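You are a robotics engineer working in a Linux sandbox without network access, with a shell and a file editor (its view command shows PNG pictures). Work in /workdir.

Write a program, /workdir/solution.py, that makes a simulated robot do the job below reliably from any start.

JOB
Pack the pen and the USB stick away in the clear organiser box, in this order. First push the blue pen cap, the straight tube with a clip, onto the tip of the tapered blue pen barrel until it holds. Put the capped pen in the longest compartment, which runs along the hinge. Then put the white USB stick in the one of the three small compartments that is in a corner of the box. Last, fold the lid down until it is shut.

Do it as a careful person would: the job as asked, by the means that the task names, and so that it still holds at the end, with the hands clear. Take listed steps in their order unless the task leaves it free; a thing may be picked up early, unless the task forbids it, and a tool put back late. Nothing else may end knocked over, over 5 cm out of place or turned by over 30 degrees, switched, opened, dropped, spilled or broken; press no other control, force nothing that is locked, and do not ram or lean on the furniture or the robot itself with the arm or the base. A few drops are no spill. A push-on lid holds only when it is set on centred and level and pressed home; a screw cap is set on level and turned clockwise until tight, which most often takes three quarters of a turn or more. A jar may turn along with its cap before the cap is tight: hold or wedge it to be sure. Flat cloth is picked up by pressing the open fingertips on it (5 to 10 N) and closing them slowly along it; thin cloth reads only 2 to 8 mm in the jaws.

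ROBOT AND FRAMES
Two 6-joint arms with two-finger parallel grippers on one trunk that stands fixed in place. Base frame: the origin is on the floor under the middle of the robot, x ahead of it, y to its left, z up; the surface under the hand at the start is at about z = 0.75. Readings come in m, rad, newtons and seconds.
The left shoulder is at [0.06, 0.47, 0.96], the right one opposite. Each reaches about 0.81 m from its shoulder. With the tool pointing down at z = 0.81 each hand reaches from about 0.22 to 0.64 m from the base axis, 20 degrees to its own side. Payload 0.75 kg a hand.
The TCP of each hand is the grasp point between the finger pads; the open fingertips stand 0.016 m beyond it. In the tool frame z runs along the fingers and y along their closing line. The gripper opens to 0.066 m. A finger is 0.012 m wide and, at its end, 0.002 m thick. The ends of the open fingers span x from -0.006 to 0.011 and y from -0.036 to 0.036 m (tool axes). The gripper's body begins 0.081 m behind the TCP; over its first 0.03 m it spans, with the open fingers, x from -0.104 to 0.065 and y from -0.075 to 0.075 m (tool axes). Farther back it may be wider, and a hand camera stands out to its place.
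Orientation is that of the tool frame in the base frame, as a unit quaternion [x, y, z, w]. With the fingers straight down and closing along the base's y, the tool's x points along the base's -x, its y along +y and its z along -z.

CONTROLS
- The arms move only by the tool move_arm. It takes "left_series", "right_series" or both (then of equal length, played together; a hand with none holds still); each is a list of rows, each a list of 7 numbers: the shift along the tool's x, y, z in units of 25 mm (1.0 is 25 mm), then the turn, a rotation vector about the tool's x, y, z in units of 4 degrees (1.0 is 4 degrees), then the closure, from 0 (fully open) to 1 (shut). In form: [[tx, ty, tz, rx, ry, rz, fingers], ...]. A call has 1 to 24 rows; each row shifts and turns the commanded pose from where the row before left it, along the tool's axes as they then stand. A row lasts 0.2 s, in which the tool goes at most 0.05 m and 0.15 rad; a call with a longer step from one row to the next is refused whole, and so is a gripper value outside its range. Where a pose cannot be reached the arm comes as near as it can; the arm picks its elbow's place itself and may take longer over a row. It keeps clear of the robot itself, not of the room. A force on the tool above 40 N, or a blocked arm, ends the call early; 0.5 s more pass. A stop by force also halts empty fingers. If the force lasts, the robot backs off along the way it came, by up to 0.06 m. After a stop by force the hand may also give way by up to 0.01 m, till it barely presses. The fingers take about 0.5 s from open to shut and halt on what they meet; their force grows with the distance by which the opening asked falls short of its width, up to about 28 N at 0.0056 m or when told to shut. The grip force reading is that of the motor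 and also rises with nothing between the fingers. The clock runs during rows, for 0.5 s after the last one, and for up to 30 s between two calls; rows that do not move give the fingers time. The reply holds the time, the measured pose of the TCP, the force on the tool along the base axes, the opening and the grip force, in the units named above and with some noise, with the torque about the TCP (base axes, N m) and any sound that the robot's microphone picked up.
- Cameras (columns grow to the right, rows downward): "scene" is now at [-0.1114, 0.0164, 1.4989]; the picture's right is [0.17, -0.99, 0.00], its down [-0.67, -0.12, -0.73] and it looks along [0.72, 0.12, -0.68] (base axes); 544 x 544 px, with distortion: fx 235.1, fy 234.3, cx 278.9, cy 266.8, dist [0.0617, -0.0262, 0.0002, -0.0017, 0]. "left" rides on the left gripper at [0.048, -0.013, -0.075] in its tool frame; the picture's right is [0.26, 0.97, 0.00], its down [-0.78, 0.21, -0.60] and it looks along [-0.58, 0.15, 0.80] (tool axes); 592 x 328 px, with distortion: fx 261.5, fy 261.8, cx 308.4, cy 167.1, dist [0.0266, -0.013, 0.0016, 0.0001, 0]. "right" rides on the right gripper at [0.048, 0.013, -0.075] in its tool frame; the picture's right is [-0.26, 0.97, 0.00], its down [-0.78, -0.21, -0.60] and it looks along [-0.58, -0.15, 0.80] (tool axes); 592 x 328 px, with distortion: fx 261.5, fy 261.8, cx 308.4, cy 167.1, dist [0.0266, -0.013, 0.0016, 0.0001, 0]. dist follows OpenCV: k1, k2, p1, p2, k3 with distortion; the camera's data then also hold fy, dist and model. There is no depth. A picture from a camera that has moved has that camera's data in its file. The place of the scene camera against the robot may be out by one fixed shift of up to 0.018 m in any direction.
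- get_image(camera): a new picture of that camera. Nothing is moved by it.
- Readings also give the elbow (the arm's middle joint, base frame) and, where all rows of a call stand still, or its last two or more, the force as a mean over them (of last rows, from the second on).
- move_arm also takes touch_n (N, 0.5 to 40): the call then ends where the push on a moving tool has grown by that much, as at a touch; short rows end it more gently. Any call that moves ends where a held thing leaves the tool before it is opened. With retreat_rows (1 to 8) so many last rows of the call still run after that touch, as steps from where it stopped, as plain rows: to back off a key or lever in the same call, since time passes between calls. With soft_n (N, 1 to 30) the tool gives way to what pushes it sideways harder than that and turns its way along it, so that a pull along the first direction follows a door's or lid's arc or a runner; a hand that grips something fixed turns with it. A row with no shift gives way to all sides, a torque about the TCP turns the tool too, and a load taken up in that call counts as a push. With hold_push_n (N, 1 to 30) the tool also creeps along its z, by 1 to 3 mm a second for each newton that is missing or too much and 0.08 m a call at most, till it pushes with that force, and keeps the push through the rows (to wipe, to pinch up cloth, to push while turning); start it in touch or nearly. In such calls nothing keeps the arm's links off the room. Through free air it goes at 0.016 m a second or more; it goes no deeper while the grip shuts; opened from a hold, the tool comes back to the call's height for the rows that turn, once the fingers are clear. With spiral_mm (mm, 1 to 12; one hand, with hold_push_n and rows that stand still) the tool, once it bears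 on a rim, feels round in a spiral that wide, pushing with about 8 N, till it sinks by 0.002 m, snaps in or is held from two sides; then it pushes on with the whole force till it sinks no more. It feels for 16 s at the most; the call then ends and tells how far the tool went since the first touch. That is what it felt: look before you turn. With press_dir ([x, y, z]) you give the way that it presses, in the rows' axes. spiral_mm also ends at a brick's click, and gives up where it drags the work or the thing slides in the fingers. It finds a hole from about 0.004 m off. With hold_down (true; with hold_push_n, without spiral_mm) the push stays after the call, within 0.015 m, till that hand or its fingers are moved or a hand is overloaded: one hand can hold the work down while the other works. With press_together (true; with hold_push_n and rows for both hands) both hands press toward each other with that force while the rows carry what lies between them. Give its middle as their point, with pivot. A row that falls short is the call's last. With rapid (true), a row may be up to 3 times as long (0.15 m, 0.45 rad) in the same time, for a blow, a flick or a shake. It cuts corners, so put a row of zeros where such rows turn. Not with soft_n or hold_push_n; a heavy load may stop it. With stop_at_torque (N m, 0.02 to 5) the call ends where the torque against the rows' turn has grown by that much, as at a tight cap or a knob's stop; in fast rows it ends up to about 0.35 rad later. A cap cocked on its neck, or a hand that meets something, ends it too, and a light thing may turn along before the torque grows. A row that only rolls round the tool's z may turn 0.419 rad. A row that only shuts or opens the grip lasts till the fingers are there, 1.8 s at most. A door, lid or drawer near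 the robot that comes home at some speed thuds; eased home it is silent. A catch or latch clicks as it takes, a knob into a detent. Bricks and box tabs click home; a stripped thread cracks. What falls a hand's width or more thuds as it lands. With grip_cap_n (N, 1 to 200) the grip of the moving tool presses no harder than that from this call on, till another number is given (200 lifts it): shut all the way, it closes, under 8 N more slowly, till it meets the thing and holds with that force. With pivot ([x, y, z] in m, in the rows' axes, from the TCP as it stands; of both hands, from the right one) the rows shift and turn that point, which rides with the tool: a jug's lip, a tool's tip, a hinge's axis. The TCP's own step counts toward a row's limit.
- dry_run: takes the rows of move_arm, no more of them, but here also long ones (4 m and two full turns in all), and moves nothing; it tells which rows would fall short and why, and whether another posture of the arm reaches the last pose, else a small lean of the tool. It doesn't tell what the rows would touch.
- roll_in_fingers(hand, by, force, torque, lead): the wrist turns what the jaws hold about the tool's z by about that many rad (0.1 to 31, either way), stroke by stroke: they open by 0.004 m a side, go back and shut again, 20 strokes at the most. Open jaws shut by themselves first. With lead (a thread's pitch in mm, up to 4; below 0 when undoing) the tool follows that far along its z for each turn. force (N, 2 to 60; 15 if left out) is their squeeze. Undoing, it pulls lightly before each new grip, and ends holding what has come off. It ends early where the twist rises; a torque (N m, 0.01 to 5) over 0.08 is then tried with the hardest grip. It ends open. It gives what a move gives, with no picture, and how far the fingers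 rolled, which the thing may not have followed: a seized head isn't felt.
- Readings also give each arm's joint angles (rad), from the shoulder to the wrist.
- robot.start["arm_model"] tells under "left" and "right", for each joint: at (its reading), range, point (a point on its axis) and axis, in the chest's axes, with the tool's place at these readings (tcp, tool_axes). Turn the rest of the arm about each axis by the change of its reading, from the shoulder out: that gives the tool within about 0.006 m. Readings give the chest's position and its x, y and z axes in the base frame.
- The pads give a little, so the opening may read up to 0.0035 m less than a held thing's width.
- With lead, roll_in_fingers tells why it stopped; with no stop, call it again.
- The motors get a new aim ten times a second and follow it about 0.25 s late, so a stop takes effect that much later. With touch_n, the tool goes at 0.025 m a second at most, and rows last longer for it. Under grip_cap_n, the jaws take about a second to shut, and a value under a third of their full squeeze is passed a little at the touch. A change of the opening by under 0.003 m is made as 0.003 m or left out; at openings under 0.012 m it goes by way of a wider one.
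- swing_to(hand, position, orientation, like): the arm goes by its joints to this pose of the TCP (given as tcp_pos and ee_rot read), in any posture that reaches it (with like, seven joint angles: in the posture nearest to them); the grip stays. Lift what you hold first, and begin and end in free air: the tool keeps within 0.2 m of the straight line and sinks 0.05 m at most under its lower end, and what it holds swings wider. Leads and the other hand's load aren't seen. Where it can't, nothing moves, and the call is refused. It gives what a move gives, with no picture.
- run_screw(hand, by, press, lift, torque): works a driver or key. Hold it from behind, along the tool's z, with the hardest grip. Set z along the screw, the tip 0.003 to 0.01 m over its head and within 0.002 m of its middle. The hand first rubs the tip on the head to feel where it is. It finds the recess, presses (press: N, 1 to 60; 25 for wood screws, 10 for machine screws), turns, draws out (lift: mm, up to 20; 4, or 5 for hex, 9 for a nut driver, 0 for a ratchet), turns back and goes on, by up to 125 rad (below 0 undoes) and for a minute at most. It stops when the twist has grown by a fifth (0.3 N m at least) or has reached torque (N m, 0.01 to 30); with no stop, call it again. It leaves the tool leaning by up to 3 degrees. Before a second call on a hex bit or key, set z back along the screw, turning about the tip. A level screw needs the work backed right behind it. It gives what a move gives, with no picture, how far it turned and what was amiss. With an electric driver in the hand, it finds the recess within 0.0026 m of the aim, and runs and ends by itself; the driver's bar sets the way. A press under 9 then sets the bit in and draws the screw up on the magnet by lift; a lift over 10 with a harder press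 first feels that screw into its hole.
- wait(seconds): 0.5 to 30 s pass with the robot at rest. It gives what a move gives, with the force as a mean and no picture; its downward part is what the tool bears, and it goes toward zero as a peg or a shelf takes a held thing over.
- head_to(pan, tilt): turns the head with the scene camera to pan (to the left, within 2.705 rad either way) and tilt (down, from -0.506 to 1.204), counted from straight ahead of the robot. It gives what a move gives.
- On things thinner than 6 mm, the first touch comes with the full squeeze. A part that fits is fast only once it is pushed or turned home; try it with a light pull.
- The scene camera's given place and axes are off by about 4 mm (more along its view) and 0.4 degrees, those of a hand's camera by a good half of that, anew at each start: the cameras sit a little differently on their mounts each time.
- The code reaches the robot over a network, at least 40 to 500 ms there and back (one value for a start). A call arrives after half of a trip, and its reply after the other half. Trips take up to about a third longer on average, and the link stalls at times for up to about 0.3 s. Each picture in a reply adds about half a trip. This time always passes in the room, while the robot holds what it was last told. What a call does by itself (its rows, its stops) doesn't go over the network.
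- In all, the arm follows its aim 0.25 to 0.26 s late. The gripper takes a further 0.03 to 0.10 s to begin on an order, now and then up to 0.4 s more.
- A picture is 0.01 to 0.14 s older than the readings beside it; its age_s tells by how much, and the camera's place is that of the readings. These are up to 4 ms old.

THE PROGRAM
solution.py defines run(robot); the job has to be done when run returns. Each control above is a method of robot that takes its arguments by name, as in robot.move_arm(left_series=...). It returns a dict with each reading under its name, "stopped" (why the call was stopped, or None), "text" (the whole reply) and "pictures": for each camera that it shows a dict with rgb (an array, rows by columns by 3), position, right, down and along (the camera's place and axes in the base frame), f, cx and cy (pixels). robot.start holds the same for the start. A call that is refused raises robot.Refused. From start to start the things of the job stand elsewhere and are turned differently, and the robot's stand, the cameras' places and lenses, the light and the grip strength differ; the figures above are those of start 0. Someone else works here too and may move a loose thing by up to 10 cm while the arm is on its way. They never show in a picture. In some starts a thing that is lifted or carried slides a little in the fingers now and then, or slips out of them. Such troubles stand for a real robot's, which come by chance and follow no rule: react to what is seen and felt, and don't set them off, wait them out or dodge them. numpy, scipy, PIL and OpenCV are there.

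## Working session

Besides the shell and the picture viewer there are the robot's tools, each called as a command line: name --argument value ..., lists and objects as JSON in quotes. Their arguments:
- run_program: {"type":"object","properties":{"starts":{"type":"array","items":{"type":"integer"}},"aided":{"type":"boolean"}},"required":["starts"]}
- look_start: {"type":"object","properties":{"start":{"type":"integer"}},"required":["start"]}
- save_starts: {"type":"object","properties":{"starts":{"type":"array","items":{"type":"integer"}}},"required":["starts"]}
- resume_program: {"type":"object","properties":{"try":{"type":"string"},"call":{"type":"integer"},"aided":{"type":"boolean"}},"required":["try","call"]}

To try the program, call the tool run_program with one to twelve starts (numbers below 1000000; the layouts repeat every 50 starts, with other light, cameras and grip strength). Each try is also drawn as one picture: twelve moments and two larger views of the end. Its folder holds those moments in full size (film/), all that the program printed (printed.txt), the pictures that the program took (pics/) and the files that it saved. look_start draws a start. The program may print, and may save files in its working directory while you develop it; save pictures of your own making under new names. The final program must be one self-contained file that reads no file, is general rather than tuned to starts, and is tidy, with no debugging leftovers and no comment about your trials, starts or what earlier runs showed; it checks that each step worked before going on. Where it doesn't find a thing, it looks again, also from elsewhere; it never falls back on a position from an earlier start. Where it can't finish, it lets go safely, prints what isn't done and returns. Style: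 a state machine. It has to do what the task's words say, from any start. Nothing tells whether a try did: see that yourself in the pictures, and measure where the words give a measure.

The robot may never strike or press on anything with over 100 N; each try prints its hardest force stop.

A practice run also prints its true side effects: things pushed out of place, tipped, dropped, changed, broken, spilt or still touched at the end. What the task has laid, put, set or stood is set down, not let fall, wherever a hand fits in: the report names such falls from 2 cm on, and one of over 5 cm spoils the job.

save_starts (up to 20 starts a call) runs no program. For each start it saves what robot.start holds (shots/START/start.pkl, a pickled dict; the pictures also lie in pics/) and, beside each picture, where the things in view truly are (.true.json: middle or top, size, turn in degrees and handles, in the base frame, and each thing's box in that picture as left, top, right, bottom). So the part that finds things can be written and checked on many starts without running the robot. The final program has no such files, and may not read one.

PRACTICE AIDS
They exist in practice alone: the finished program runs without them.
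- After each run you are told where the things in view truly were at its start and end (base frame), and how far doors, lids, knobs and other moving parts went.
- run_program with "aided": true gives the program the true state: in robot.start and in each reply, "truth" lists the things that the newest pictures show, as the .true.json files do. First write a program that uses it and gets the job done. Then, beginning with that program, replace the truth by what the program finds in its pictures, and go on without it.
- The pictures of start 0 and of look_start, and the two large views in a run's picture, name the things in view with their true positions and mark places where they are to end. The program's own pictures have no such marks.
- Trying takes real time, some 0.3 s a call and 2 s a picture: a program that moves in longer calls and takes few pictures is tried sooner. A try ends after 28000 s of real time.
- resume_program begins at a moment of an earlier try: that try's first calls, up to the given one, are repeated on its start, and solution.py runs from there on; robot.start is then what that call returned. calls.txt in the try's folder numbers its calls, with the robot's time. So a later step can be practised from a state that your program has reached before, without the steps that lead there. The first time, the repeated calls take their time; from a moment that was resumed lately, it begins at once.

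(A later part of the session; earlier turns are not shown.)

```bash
                                   np.linspace(low[1] + 0.068, high[1] - 0.068, 4))
    else:
        turns = itertools.product((90, -90), range(-20, 21, 5), (0, -5, 5))
        places = compartment.mean(0) + list(itertools.product((-0.003, 0, 0.003), (-0.004, 0, 0.004)))
    for (heading, tilt, roll), place in itertools.product(turns, places):
        lying = room.box @ frame((*place, 0), spin("z", heading) @ spin("y", tilt) @ spin("x", roll))
        hand = lowered(lying @ np.linalg.inv(grip), points, TABLE + FLOOR + 0.003)
        above = backed(hand, (RIM + 0.015) / -hand[2, 2])
        if np.linalg.norm(backed(above, 0.2)[:3, 3] - arm.chain.points[1]) < 0.605:
            tight = max(0.0, 0.008 - room.clearance(carry(hand, points)))
            options.append((3000 * tight + 0.5 * abs(tilt) + 0.1 * abs(roll), [above, between(above, hand, 0.5), hand]))
    poses = first_feasible(room, arm, options, points, -0.002)
    return None if poses is None else (next(cost for cost, option in options if option is poses), poses)


def plan_fold(room, arm):
    """Poses that straddle the lid's free edge beside the latch and lead it down to just over the rim."""
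    angles = np.linspace(room.lid, 10, max(2, round(room.lid / 3)))
    for y, steep, way in itertools.product((0.1, 0.125), (35, 42, 50), (1, -1)):
        poses = []
        for angle in angles:
            lean = np.interp(angle, (10, 86), (60, steep))
            edge = carry(lid_frame(room.box, angle), (LID_DEPTH / 2, y * arm.side, LID_LENGTH))
            poses.append(backed(hand_pose(edge, bearing(room.box[:3, 0]) + 90 * way, way * lean), TIP - 0.024))
        poses = [backed(poses[0], 0.055), *poses, backed(poses[-1], 0.05)]
        if arm.path_through(poses):
            return poses
    return None
E
cat > src/f_job.py <<'E'

# ---------------------------------------------------------------- the job

class State(enum.Enum):
    SURVEY = "measure the box"
    TAKE_CAP = "pick up the cap"
    TAKE_BARREL = "pick up the barrel"
    JOIN = "push the cap onto the barrel"
    TAKE_PEN = "pick up the capped pen"
    STOW_PEN = "put the pen in the long compartment"
    TAKE_STICK = "pick up the USB stick"
    STOW_STICK = "put the USB stick in the corner compartment"
    SHUT_LID = "shut the lid"
    DONE = "finish"


# Heading, roll and pitch of the left hand for its pictures of the box; the right hand mirrors them.
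SURVEY_TURNS = [(225, 30, 40), (180, 30, -10), (135, 0, -10), (90, 0, -10), (45, -30, 40)]
CAP_ROLL, BARREL_ROLL = -28, -64
SEATED = 0.026  # how deep the barrel's tip is in the cap when the cap is home
ATTEMPTS = 7


class Job:
    """The state machine. Each state does one step and checks it; what is known then picks the next."""

    def __init__(self, robot):
        self.rig = Rig(robot)
        self.left, self.right = self.arms = self.rig.arms
        self.room = None
        self.done = set()
        self.setbacks = dict.fromkeys(State, 0)
        self.steps = {
            State.SURVEY: self.survey,
            State.TAKE_CAP: lambda: self.take(CAP, [self.left], [0]),
            State.TAKE_BARREL: lambda: self.take(BARREL, [self.right], [0]),
            State.JOIN: self.join,
            State.TAKE_PEN: lambda: self.take(PEN, self.arms, [0, 180], LONG_COMPARTMENT),
            State.STOW_PEN: lambda: self.stow(PEN, LONG_COMPARTMENT),
            State.TAKE_STICK: lambda: self.take(STICK, self.arms, [0, 180], CORNER_COMPARTMENT),
            State.STOW_STICK: lambda: self.stow(STICK, CORNER_COMPARTMENT),
            State.SHUT_LID: self.shut_lid,
        }

    def next_state(self):
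        if State.SURVEY not in self.done:
            return State.SURVEY
        if State.JOIN not in self.done:
            if self.left.held is not CAP:
                return State.TAKE_CAP
            return State.JOIN if self.right.held is BARREL else State.TAKE_BARREL
        if State.STOW_PEN not in self.done:
            return State.STOW_PEN if self.holder(PEN) else State.TAKE_PEN
        if State.STOW_STICK not in self.done:
            return State.STOW_STICK if self.holder(STICK) else State.TAKE_STICK
        return State.DONE if State.SHUT_LID in self.done else State.SHUT_LID

    def run(self):
        while (state := self.next_state()) is not State.DONE:
            print(f"Next: {state.value}.")
            try:
                self.steps[state]()
                self.done.add(state)
            except Setback as setback:
                print(f"Setback: {setback}.")
                self.setbacks[state] += 1
                self.recover()
                if self.setbacks[state] >= ATTEMPTS:
                    return self.give_up()
        print("Done: the capped pen and the USB stick are in their compartments and the lid is shut.")

    # ------------------------------------------------------------ moving about

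    def holder(self, piece):
        return next((arm for arm in self.arms if arm.held is piece), None)

    def other(self, arm):
        return self.right if arm is self.left else self.left

    def go(self, arm, pose):
        end = arm.joints_for(pose)
        if end is None:
            raise Setback(f"the {arm.name} arm can't reach {pose[:3, 3].round(3)}")
        self.rig.travel({arm: route(self.room, arm, end)})

    def stand_aside(self, arm):
        """Out of the other hand's way and out of the scene camera's view; low, with a piece in hand."""
        end = parked(arm)
        if arm.held:
            options = [(abs(turned) + 500 * abs(y - 0.3), [hand_pose((0.25, y * arm.side, TABLE + 0.055),
                                                                       bearing(arm.pose[:3, 0]) + turned)])
                       for y in (0.3, 0.26) for turned in (0, 30, -30)]
            poses = first_feasible(self.room, arm, options, arm.points, 0.01)
            end = end if poses is None else arm.joints_for(poses[0])
        if np.abs(end - arm.q).max() > 0.08:
            self.rig.travel({arm: route(self.room, arm, end)})

    def draw_back(self, arm):
        """Back along the fingers till the hand is free of the table and the box."""
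        for distance in np.arange(0.03, 0.11, 0.02):
            pose = backed(arm.pose, distance)
            if self.room.clearance(carry(pose, arm.points)) > 0.012:
                break
        self.rig.line({arm: pose}, step=0.012, free=False)

    def check_holds(self, *arms):
        for arm in arms:
            piece = arm.held
            if not arm.still_holds():
                raise Setback(f"the {piece.name} is not in the fingers")

    def recover(self):
        """After a setback: see what is still held, and free both hands."""
        self.rig.take(self.rig.robot.wait(seconds=1))
        for arm in self.arms if self.room else ():
            arm.still_holds()
            if np.abs(parked(arm) - arm.q).max() > 0.15:
                with contextlib.suppress(Setback):
                    self.draw_back(arm)
        for arm in self.arms if self.room else ():
            with contextlib.suppress(Setback):
                self.stand_aside(arm)
            arm.still_holds()

    def give_up(self):
        for arm in self.arms if self.room else ():
            with contextlib.suppress(Setback):
                if arm.still_holds():
                    self.put_down(arm)
                self.stand_aside(arm)
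        missing = [state.value for state in (State.JOIN, State.STOW_PEN, State.STOW_STICK, State.SHUT_LID)
                   if state not in self.done]
        print("Not done: " + "; ".join(missing) + ".")

    # ------------------------------------------------------------ looking

    def survey(self):
        """Find the box, then calibrate arms and cameras on pictures of it from many sides."""
        rig, attempt = self.rig, self.setbacks[State.SURVEY]
        rig.travel({arm: np.linspace(arm.q, parked(arm), 11) for arm in self.arms})
        rig.take(rig.robot.head_to(pan=0.35 * ((attempt + 1) % 3 - 1), tilt=0.9 - 0.05 * attempt))
        views = [rig.look()]
        place, support = find_box(views[0])
        if support < 55:
            raise Setback("the box is not to be seen")
        self.room = Room(place, 90)
        for arm in self.arms:
            target = carry(self.room.box, (-0.01, 0.015 * (arm.side - 1), RIM))
            for heading, roll, pitch in SURVEY_TURNS:
                hand = hand_pose((0, 0, 0), heading * arm.side, roll * arm.side, pitch)
                options = [(k, [shifted(aimed(arm, hand, target, (0, 0.1, 1), 0.33), [-0.02 * k, 0.02 * k * arm.side, 0])])
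                           for k in range(4)]
                poses = first_feasible(self.room, arm, options, arm.points, 0.04)
                if poses:
                    self.go(arm, poses[0])
                    view = rig.look(arm)
                    if aim_at_box(view, self.room.box, 9).support(self.room.box) > 60:
                        views.append(view)
            self.stand_aside(arm)
        if min(sum(view.arm is arm for view in views) for arm in self.arms) < 3:
            raise Setback("too few pictures show the box")
        place, supports = rig.calibrate(views, place)
        print("DBG cal", place, supports)
        if np.median(supports) < 70:
            raise Setback("the pictures of the box don't agree")
        angles = np.arange(30, 140)
        scores = lid_scores(views, flat_frame(*place), angles)
        self.room = Room(place, angles[scores.argmax()])
        print("DBG lid", self.room.lid, (scores[::6] * 1000).round())

    def check_box(self):
        """Look whether the box is still in its place, and return the picture."""
        view = self.rig.look()
        place, support = refit_box(view, self.room.place)
        print("DBG box", place - self.room.place, support)
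        if support < 45:
            for arm in self.arms:
                self.stand_aside(arm)
            view = self.rig.look()
            place, support = find_box(view)
            if support < 55:
                raise Setback("the box is not to be seen")
        if np.linalg.norm((place - self.room.place) * [1, 1, 0.15]) > 0.003:
            self.room = Room(place, self.room.lid)
        return view

    def patches_near(self, view, piece, place):
        return sorted(find_patches(view, piece, place - 0.15, place + 0.15, self.room), key=lambda p: p.misfit(piece))

    def locate(self, piece, arms):
        """The pose of a lying piece, from a hand picture taken where the scene camera hints at it."""
        for arm in self.arms:
            self.stand_aside(arm)
        hints = find_patches(self.check_box(), piece, (0.17, -0.55), (0.66, 0.55), self.room)
        hints.sort(key=lambda p: p.misfit(piece) + 10 * min(math.dist(p.centre, arm.chain.points[1]) for arm in arms))
        print("DBG hints", [(p.centre[:2].round(3), round(p.misfit(piece), 1)) for p in hints])
        places = [patch.centre for patch in hints if patch.misfit(piece) < 3.5][:4]
        places += [np.array([x, y, TABLE]) for x, y in ((0.2, 0.0), (0.2, 0.2), (0.2, -0.2))]
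        places += [carry(self.room.box, (x, y, 0)) for x, y in ((0, -0.1), (0, 0.1), (0, -0.25), (0, 0.25))]
        seen = []
        while places and len(seen) < 14:
            place = places.pop(0)
            if any(math.dist(place, earlier) < 0.015 for earlier in seen):
                continue
            seen.append(place)
            view = self.look_at(place, arms)
            for patch in reversed(self.patches_near(view, piece, place) if view else []):
                print("DBG patch", patch.centre, round(patch.length, 4), round(patch.girth, 4), round(patch.misfit(piece), 2))
                if math.dist(patch.centre, place) > 0.025:
                    if patch.misfit(piece) < 1.3:
                        places.insert(0, patch.centre)
                    else:
                        places.append(patch.centre)
                elif patch.misfit(piece) < 1 and patch.misfit(piece) <= min(patch.misfit(kind) for kind in (CAP, BARREL)):
                    return lying_pose(view, piece, patch)
        raise Setback(f"the {piece.name} is not to be found")

    def look_at(self, place, arms):
        """A picture from above the place by a free hand, one of these arms' if it can be."""
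        for arm in sorted(self.arms, key=lambda arm: (arm not in arms, math.dist(place, arm.chain.points[1]))):
            pose = plan_look(self.room, arm, place)
            if pose is not None:
                if arm.held:
                    self.stand_aside(self.other(arm))
                    self.put_down(arm)
                self.stand_aside(self.other(arm))
                if arm.closure:
                    self.rig.fingers(arm, FULL_OPENING)
                self.go(arm, pose)
                return self.rig.look(arm)
        return None

    def measure_grips(self, arms):
        """Fit how each arm holds its piece to pictures from all their cameras.

        Returns the pieces' poses, as the left arm has them where two arms take part.
        """
        views = {arm: self.rig.look(arm) for arm in arms}
        doubt = np.r_[np.tile([0.004, 0.0006, 0.0025, 0.02, 0.09, 0.012], len(arms)), [0.003] * 3]
        pads = frame((0, 0, TIP - 0.006))

        def grip(x, arm):
            change = x[6 * arms.index(arm):][:6]
            return pads @ frame(change[:3], turn(change[3:])) @ np.linalg.inv(pads) @ arm.grip

        def pose(x, arm, seen_by):
            return shifted(views[arm].hand @ grip(x, arm), x[-3:] * (seen_by.side - arm.side) / 2)

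        def misses(x):
            return np.concatenate([*(0.5 * match.misses(pose(x, *pair)) for pair, match in matches.items()), x / doubt])

        x = np.zeros(len(doubt))
        for reach, search in ((6, 22), (5, 0), (3, 0)):
            matches = {(arm, seen_by): OutlineMatch(views[seen_by], arm.held, pose(x, arm, seen_by), reach, search)
                       for arm in arms for seen_by in arms}
            x = robust_fit(misses, x)
        supports = {pair: match.support(pose(x, *pair)) for pair, match in matches.items()}
        print("DBG grips", (x * 1000).round(1), list(supports.values()))
        if min(supports[arm, arm] for arm in arms) < 12:
            return None
        poses = {arm: pose(x, arm, arms[0]) for arm in arms}
        for arm in arms:
            arm.grip = grip(x, arm)
        return poses

    # ------------------------------------------------------------ taking and putting down

    def take(self, piece, arms, turns, compartment=None):
        """Pick the piece up; if it lies badly for these arms, move it to a better place first."""
        lying = self.locate(piece, arms)
        print("DBG lying", lying[:3, 3], bearing(lying[:3, 0]))
        if compartment is not None and self.lies_in(compartment, piece, lying):
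            self.done.add(State.STOW_PEN if piece is PEN else State.STOW_STICK)
            return
        plans = []
        for arm, turned in itertools.product(arms, turns):
            poses = plan_take(self.room, arm, piece, lying, [turned])
            if poses:
                onward = (0,) if compartment is None else plan_stow(
                    self.room, arm, piece, np.linalg.inv(poses[-1]) @ lying, compartment)
                if onward:
                    plans.append((onward[0] + 60 * (1 + poses[-1][2, 2]) ** 0.5
                                  + 2 * abs(arm.joints_for(poses[-1])[5] - arm.joints_for(onward[1][0])[5]
                                            if compartment is not None else 0), arm, poses))
        if plans:
            self.pick_up(*min(plans, key=lambda plan: plan[0])[1:], piece, lying)
            return
        for arm in sorted(self.arms, key=lambda arm: math.dist(lying[:3, 3], arm.chain.points[1])):
            poses = plan_take(self.room, arm, piece, lying, [0, 180])
            if poses:
                if arm.held:
                    self.stand_aside(self.other(arm))
                    self.put_down(arm)
                self.pick_up(arm, poses, piece, lying)
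                self.put_down(arm)
                raise Setback(f"the {piece.name} had to be laid elsewhere first")
        raise Setback(f"the {piece.name} lies where the fingers can't get at it")

    def lies_in(self, compartment, piece, lying):
        ends = carry(np.linalg.inv(self.room.box) @ lying, np.outer((-0.4, 0.4), (piece.length, 0, 0)))[:, :2]
        return bool(np.all((ends > compartment[0]) & (ends < compartment[1])))

    def pick_up(self, arm, poses, piece, lying):
        rig = self.rig
        above, near, on = poses
        self.stand_aside(self.other(arm))
        if arm.closure:
            rig.fingers(arm, FULL_OPENING)
        self.go(arm, above)
        middle = carry(lying, (piece.span.mean(), 0, 0))
        patches = self.patches_near(rig.look(arm), piece, middle)
        print("DBG again", [((p.centre - middle).round(4), round(p.misfit(piece), 2)) for p in patches])
        if not any(math.dist(patch.centre, middle) < 0.005 and abs(patch.axis @ lying[:3, 0]) > 0.98 for patch in patches):
            raise Setback(f"the {piece.name} is no longer where it was")
        rig.fingers(arm, piece.width + PLAY)
        rig.line({arm: near})
        rig.line({arm: backed(on, 0.006)}, step=0.008, within=0.0015)
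        rig.line({arm: on}, step=0.003, within=0.001, free=False)
        print("DBG on", (gap(on, arm.pose) * 1000).round(1))
        grip = np.linalg.inv(arm.pose) @ lying
        rig.fingers(arm, 0)
        print("DBG opening", arm.opening, arm.squeeze)
        arm.held, arm.grip = piece, frame(grip[:3, 3] * [1, 0, 1], (np.linalg.inv(on) @ lying)[:3, :3])
        try:
            self.check_holds(arm)
        except Setback:
            rig.fingers(arm, piece.width + PLAY)
            raise
        self.draw_back(arm)
        self.check_holds(arm)

    def set_down(self, arm, poses):
        """Lower the piece from the first pose to the last, let go, and come up the same way."""
        rig, piece = self.rig, arm.held
        rig.line({arm: poses[0]}, within=0.0015)
        self.check_holds(arm)
        rig.line({arm: poses[-1]}, step=0.006, within=0.0015, free=False)
        print("DBG down", (gap(poses[-1], arm.pose) * 1000).round(1), arm.force)
        self.check_holds(arm)
        if arm.pose[2, 3] - poses[-1][2, 3] > 0.008:
            raise Setback(f"something is in the way of the {piece.name}")
        lying = arm.pose @ arm.grip
        rig.fingers(arm, arm.opening + LET_GO)
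        arm.held = None
        rig.line({arm: poses[0]}, step=0.008, free=False)
        return lying

    def put_down(self, arm):
        """Lay the piece on a free spot before the box, in reach of both arms and with its head to the other piece."""
        piece, view = arm.held, self.rig.look()
        others = [patch.centre for kind in (CAP, STICK)
                  for patch in find_patches(view, kind, (0.2, -0.3), (0.45, 0.3), self.room)]
        options = []
        for x, y, turned in itertools.product((0.24, 0.27), np.arange(-0.12, 0.17, 0.03), (0, 30, -30, 60, -60, 180)):
            lying = frame((x, y, TABLE), spin("z", (0 if piece is CAP else 180) + turned))
            hand = lowered(lying @ np.linalg.inv(arm.grip), arm.points, TABLE + 0.002)
            crowded = sum(max(0.0, 0.09 - math.dist(other, lying[:3, 3])) for other in others)
            options.append((abs(y - (0.12 if piece is CAP else -0.03)) + 10 * crowded + abs(turned) / 300,
                            [backed(hand, 0.05), hand]))
        poses = first_feasible(self.room, arm, options, hand_points(piece.width + LET_GO, piece, arm.grip), 0.008)
        if poses is None:
            raise Setback(f"there is no place to lay the {piece.name}")
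        self.go(arm, poses[0])
        self.set_down(arm, poses)

    def stow(self, piece, compartment):
        """Lay the held piece in the compartment, and look that it is there."""
        arm = self.holder(piece)
        self.stand_aside(self.other(arm))
        self.check_box()
        for first in (True, False):
            plan = plan_stow(self.room, arm, piece, arm.grip, compartment)
            if plan is None:
                self.put_down(arm)
                raise Setback(f"the {piece.name} doesn't go in as it is held")
            print("DBG stow", arm.name, plan[0], self.room.clearance(carry(plan[1][-1], hand_points(piece.width + LET_GO, piece, arm.grip))))
            self.go(arm, plan[1][0])
            self.check_holds(arm)
            before = carry(arm.grip, piece.body())
            self.measure_grips([arm])
            if np.abs(carry(arm.grip, piece.body()) - before).max() < 0.002:
                break
        lying = self.set_down(arm, plan[1])
        self.rig.look(arm)
        view = self.look_at(lying[:3, 3], [arm])
        for patch in self.patches_near(view, piece, lying[:3, 3]):
            print("DBG stowed", patch.centre, patch.length, patch.girth, patch.misfit(piece))
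        self.stand_aside(arm)
        self.rig.look()

    # ------------------------------------------------------------ capping the pen

    def pair_poses(self, mouth, depth, aside=0.0):
        """The hands' poses with the cap's mouth at that place and the barrel's tip that deep in it."""
        cap = frame(mouth - [CAP.length / 2, 0, 0], spin("x", CAP_ROLL))
        barrel = frame(mouth + [BARREL.length / 2 - depth, 0, 0], spin("z", 180) @ spin("x", BARREL_ROLL))
        barrel = shifted(barrel, aside * unit(barrel[:3, 2] - cap[:3, 2]))
        return {self.left: cap @ np.linalg.inv(self.left.grip), self.right: barrel @ np.linalg.inv(self.right.grip)}

    def joining_place(self):
        for z, x, y in itertools.product(np.arange(0.82, 0.9, 0.015), (0.28, 0.265, 0.3), (0.04, 0.0)):
            mouth = np.array([x, y, z])
            stages = [self.pair_poses(mouth, *stage) for stage in ((0.0, 0.06), (0.024, 0.026), (-0.008,), (SEATED,))]
            if all(first_feasible(self.room, arm, [(0, [stage[arm] for stage in stages])], arm.points, 0.012)
                   for arm in self.arms):
                return mouth
        raise Setback("there is no room to join the pen")

    def tip_in_cap(self, poses):
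        """The barrel's tip from the cap's mouth, in the cap's axes; x is its depth."""
        tip = carry(np.linalg.inv(poses[self.left]) @ poses[self.right], (BARREL.length / 2, 0, 0))
        return (tip - [CAP.length / 2, 0, 0]) * [-1, 1, 1]

    def join(self):
        """Hold the pieces side by side to measure them, line them up, slide them together and press."""
        rig, left, right = self.rig, self.left, self.right
        mouth = self.joining_place()
        print("DBG mouth", mouth)
        apart = self.pair_poses(mouth, 0.0, 0.06)
        self.go(right, apart[right])
        self.go(left, apart[left])
        self.check_holds(left, right)
        for arm in self.arms:
            self.measure_grips([arm])
        for _ in range(3):
            rig.line(self.pair_poses(mouth, 0.024, 0.026), step=0.01, within=0.002)
            self.check_holds(left, right)
            poses = self.measure_grips([left, right])
            if poses is None:
                raise Setback("the pieces can't be made out in the fingers")
            offset = (right.pose @ right.grip - poses[right])[:3, 3]

            def goals(depth, aside=0.0):
                hands = self.pair_poses(mouth, depth, aside)
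                return {left: hands[left], right: shifted(hands[right], offset)}

            rig.line(goals(-0.008, 0.026), step=0.01)
            rig.line(goals(-0.006), step=0.01, within=0.0008)
            self.check_holds(left, right)
            heads = [carry(arm.grip, (arm.held.length / 2, 0, 0)) for arm in self.arms]
            for arm in self.arms:
                self.measure_grips([arm])
            if all(math.dist(head, carry(arm.grip, (arm.held.length / 2, 0, 0))) < 0.0015
                   for head, arm in zip(heads, self.arms)):
                break
            rig.line(goals(-0.012, 0.026), step=0.01)
        try:
            self.push_home(goals)
        except Setback:
            rig.line({right: shifted(right.pose, [0.035, 0, 0])}, step=0.006, free=False)
            raise
        self.done.add(State.JOIN)
        self.hand_over()

    def push_home(self, goals):
        rig, left, right = self.rig, self.left, self.right
        rig.sounds.clear()
        for depth in (0.008, 0.02):
            hands = goals(depth)
            rig.line(hands, step=0.002, free=False)
            short = gap(hands[right], right.pose)[0] - gap(hands[left], left.pose)[0]
            print("DBG in", depth, [(gap(hands[arm], arm.pose) * 1000).round(1) for arm in self.arms])
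            self.check_holds(left, right)
            if short > 0.005:
                raise Setback("the tip caught on the cap's mouth")
        poses = self.measure_grips([left, right])
        print("DBG tip", poses and self.tip_in_cap(poses))
        if poses and np.linalg.norm(self.tip_in_cap(poses)[1:]) > 0.006:
            raise Setback("the tip missed the cap's mouth")
        hands = goals(SEATED)
        rig.line(hands, step=0.002, free=False)
        mouth = carry(left.pose @ left.grip, (CAP.length / 2, 0, 0))
        for force in range(4, 31, 2):
            if rig.heard("snap"):
                break
            rig.press(hands, mouth, {arm: np.array([force * arm.side, 0, 0]) for arm in self.arms})
            closer = gap(hands[left], left.pose)[0] - gap(hands[right], right.pose)[0]
            print("DBG press", force, closer, left.force, right.force)
            if closer > 0.008:
                break
        rig.press({arm: arm.pose for arm in self.arms}, mouth, {arm: np.array([arm.side, 0, 0]) for arm in self.arms})
        poses = self.measure_grips([left, right])
        print("DBG seated", poses and self.tip_in_cap(poses))
        if not rig.heard("snap") or rig.heard("pop"):
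            raise Setback("the cap did not snap on")

    def hand_over(self):
        """Leave the capped pen to the hand that can best lay it in the box."""
        grips = {self.left: self.left.grip @ np.linalg.inv(CAP_IN_PEN),
                 self.right: self.right.grip @ np.linalg.inv(BARREL_IN_PEN)}
        plans = {arm: plan_stow(self.room, arm, PEN, grips[arm], LONG_COMPARTMENT) for arm in self.arms}
        print("DBG plans", [plan and plan[0] for plan in plans.values()])
        keeper = min(self.arms, key=lambda arm: plans[arm][0] if plans[arm] else math.inf)
        giver = self.other(keeper)
        self.rig.fingers(giver, 0.035)
        keeper.held, keeper.grip, giver.held = PEN, grips[keeper], None
        self.rig.line({giver: backed(giver.pose, 0.06)}, step=0.012, free=False)
        self.check_holds(keeper)

    # ------------------------------------------------------------ the lid

    def shut_lid(self):
        rig = self.rig
        for arm in self.arms:
            self.stand_aside(arm)
        self.check_box()
        edge = carry(lid_frame(self.room.box, self.room.lid), (0, 0, LID_LENGTH))
        for arm in sorted(self.arms, key=lambda arm: math.dist(edge, arm.chain.points[1])):
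            poses = plan_fold(self.room, arm)
            if poses:
                break
        else:
            raise Setback("the lid is out of reach")
        rig.fingers(arm, 0.05)
        self.go(arm, poses[0])
        rig.line({arm: poses[0]}, within=0.003)
        rig.look(arm)
        rig.line({arm: poses[1]}, step=0.01, free=False)
        for first in range(2, len(poses) - 1, 5):
            rig.look(arm)
            rig.look()
            rig.play({arm: arm.path_through(poses[first:min(first + 5, len(poses) - 1)], arm.q)}, free=False)
            print("DBG fold", (gap(poses[min(first + 4, len(poses) - 2)], arm.pose) * 1000).round(1), arm.force)
        rig.look(arm)
        rig.look()
        rig.line({arm: poses[-1]}, step=0.004, free=False)
        rig.look(arm)
        self.room = Room(self.room.place, 15)
        self.stand_aside(arm)
        rig.look()


def run(robot):
    Job(robot).run()
E
sed -i 's/^import enum/import contextlib\nimport enum/' src/a_base.py
python3 - <<'E'
s=open('/workdir/rec.py').read()
s=s.replace("def print(*a,**k): _out","def print(*a,**k):\n    if str(a[0]).startswith('Next'): TAG[0]=a[0][6:26]\n    _out")
s=s.replace("_bi.print('\\n'.join(_out[-2:])[-300:])","_bi.print('\\n'.join([l for l in _out if 'DBG' not in l and 'Next' not in l])[-500:])")
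open('/workdir/rec.py','w').write(s)
E
./mk.sh
cat > t8.py <<'E'
from off import *
import json,time
job=Job(Fake(0)); L,R=job.arms
for b in BOXES:
    room=job.room=Room(np.array(b),86); out=[]; t0=time.time()
    for arm,P,lying in((L,CAP,frame((b[0]-.198,b[1]+.08,.7568))),(R,BARREL,frame((b[0]-.167,b[1]-.07,.756),spin('z',180)))):
        lk=plan_look(room,arm,lying[:3,3]); ps=plan_take(room,arm,P,lying,[0]); 
        out.append((lk is not None and round(np.degrees(np.arccos(unit(carry(lk,arm.mount[:3,3])-lying[:3,3])[2]))),ps and ps[-1][:3,2].round(2)))
        arm.held=P; arm.grip=np.linalg.inv(ps[-1])@lying
    print(b,out,job.joining_place())
    for arm,g in((L,L.grip@np.linalg.inv(CAP_IN_PEN)),(R,R.grip@np.linalg.inv(BARREL_IN_PEN))):
        p=plan_stow(room,arm,PEN,g,LONG_COMPARTMENT)
        f=plan_fold(room,arm)
        print('   ',arm.name,p and (round(p[0],1),p[1][-1][:3,2].round(2),mm(carry(np.linalg.inv(room.box)@p[1][-1]@g,[0,0,0])),mm(room.clearance(carry(p[1][-1],hand_points(PEN.width+LET_GO,PEN,g))))),'fold',f and (f[1][:3,2].round(2),f[1][:3,0].round(1),np.array(arm.path_through(f))[[0,-1],3:].round(1).tolist()))
    print('   t',time.time()-t0)
for n in range(30):
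    T={t['name']:t for t in json.load(open(f'shots/{n}/pics/000_scene.true.json'))['things']}
    room=Room(np.r_[T['organiser box']['centre'][:2],0],86); u=T['wide USB stick']; lying=frame((*u['centre'][:2],.7555),spin('z',u['yaw'])); out=[]
    for turned in(0,180):
        ps=plan_take(room,R,STICK,lying,[turned])
        if not ps: out.append(None); continue
        g=np.linalg.inv(ps[-1])@lying; p=plan_stow(room,R,STICK,g,CORNER_COMPARTMENT)
        out.append((round(np.degrees(np.arccos(-ps[-1][2,2]))),float(mm(room.clearance(carry(ps[-1],hand_points(.038))))),p and (round(p[0]),float(mm(room.clearance(carry(p[1][-1],hand_points(.031,STICK,g))))))))
    print(n,out)
E
python3 t8.py
```

```text
1468 solution.py
(0.457, 0.02, 0.0) [(6, array([ 0., -0., -1.])), (6, array([ 0.,  0., -1.]))] [0.265 0.    0.82 ]
    left (np.float64(15.2), array([ 0.42,  0.  , -0.91]), array([ 63. , -36.2,  16. ]), np.float64(3.8)) fold None
    right (np.float64(12.1), array([ 0.09,  0.  , -1.  ]), array([ 51. , -99.5,  11.8]), np.float64(4.1)) fold None
   t 1.5730905532836914
(0.457, 0.07, 0.0) [(6, array([ 0., -0., -1.])), (6, array([ 0.,  0., -1.]))] [0.265 0.04  0.82 ]
    left (np.float64(15.2), array([ 0.42, -0.  , -0.91]), array([63. , -4.5, 16. ]), np.float64(3.8)) fold None
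    right (np.float64(15.1), array([ 0.09,  0.1 , -0.99]), array([ 51. , -99.5,  17.6]), np.float64(4.1)) fold None
   t 1.6046314239501953
(0.457, 0.12, 0.0) [(6, array([ 0., -0., -1.])), (6, array([ 0.,  0., -1.]))] [0.265 0.04  0.82 ]
    left (np.float64(15.2), array([ 0.42, -0.  , -0.91]), array([ 63. , -67.8,  16. ]), np.float64(3.8)) fold None
    right (np.float64(19.2), array([ 0.42,  0.09, -0.9 ]), array([ 63. , -99.5,  18.2]), np.float64(3.4)) fold None
   t 1.628002643585205
(0.507, 0.02, 0.0) [(6, array([ 0., -0., -1.])), (6, array([ 0.,  0., -1.]))] [0.28 0.04 0.82]
    left (np.float64(18.6), array([ 0.42, -0.09, -0.9 ]), array([63. , -4.5, 19.6]), np.float64(3.6)) fold None
    right (np.float64(15.1), array([ 0.09,  0.1 , -0.99]), array([ 51. , -99.5,  17.6]), np.float64(4.1)) fold None
   t 1.310365915298462
(0.507, 0.07, 0.0) [(6, array([ 0., -0., -1.])), (6, array([ 0.,  0., -1.]))] [0.28 0.04 0.82]
    left (np.float64(15.2), array([ 0.42,  0.  , -0.91]), array([ 63. , -36.2,  16. ]), np.float64(3.8)) fold None
    right (np.float64(18.6), array([ 0.5 ,  0.  , -0.87]), array([ 71. , -99.5,  16. ]), np.float64(2.8)) fold None
   t 1.1690561771392822
(0.507, 0.12, 0.0) [(6, array([ 0., -0., -1.])), (6, array([ 0.,  0., -1.]))] [0.28 0.04 0.82]
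    left (np.float64(15.2), array([ 0.42, -0.  , -0.91]), array([ 63. , -36.2,  16. ]), np.float64(3.8)) fold None
    right (np.float64(31.8), array([ 0.5 ,  0.09, -0.86]), array([ 39. , -99.5,  18.9]), np.float64(-0.6)) fold None
   t 1.318749189376831
0 [(20, 10.0, (15, 6.5)), (20, 10.0, (15, 6.5))]
1 [(0, 70.4, (18, 2.1)), (0, 77.3, (18, 2.1))]
2 [(0, 40.3, (18, 2.1)), (0, 21.3, (18, 2.1))]
3 [(0, 16.0, (18, 2.1)), (0, 16.0, (18, 2.1))]
4 [(0, 22.4, (18, 2.1)), (0, 22.4, (18, 2.1))]
5 [(0, 65.5, (18, 2.1)), (0, 65.5, (18, 2.1))]
6 [(0, 36.7, (18, 2.1)), (0, 36.7, (18, 2.1))]
7 [(0, 123.1, (18, 2.1)), (10, 64.0, (17, 4.2))]
8 [(0, 21.3, (18, 2.1)), (0, 20.6, (18, 2.1))]
9 [(0, 23.5, (18, 2.1)), (0, 23.5, (18, 2.1))]
10 [(0, 40.0, (18, 2.1)), (0, 36.3, (18, 2.1))]
11 [(0, 29.9, (18, 2.1)), (7, 39.8, (15, 3.3))]
12 [(0, 83.7, (18, 2.1)), (0, 46.6, (18, 2.1))]
13 [(0, 82.9, (18, 2.1)), (0, 92.3, (18, 2.1))]
14 [(0, 10.4, (18, 2.1)), (0, 10.4, (18, 2.1))]
15 [(0, 10.8, (18, 2.1)), (0, 10.8, (18, 2.1))]
16 [(0, 101.6, (18, 2.1)), (0, 68.0, (18, 2.1))]
17 [(0, 82.8, (18, 2.1)), (0, 82.8, (18, 2.1))]
18 [(0, 50.8, (18, 2.1)), (0, 50.8, (18, 2.1))]
19 [(10, 16.4, (17, 4.2)), (10, 16.4, (17, 4.2))]
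20 [(0, 35.6, (18, 2.1)), (0, 80.5, (18, 2.1))]
21 [(0, 128.9, (18, 2.1)), (0, 102.5, (18, 2.1))]
22 [(0, 52.0, (18, 2.1)), (0, 12.4, (18, 2.1))]
23 [(0, 60.8, (18, 2.1)), (0, 93.5, (18, 2.1))]
24 [(0, 25.2, (18, 2.1)), (0, 26.0, (18, 2.1))]
25 [(0, 31.2, (18, 2.1)), (0, 31.2, (18, 2.1))]
26 [(0, 14.3, (18, 2.1)), (0, 21.3, (18, 2.1))]
27 [(0, 47.7, (18, 2.1)), (0, 47.8, (18, 2.1))]
28 [(0, 20.3, (18, 2.1)), (0, 20.3, (18, 2.1))]
29 [(0, 77.4, (18, 2.1)), (0, 75.7, (18, 2.1))]
```

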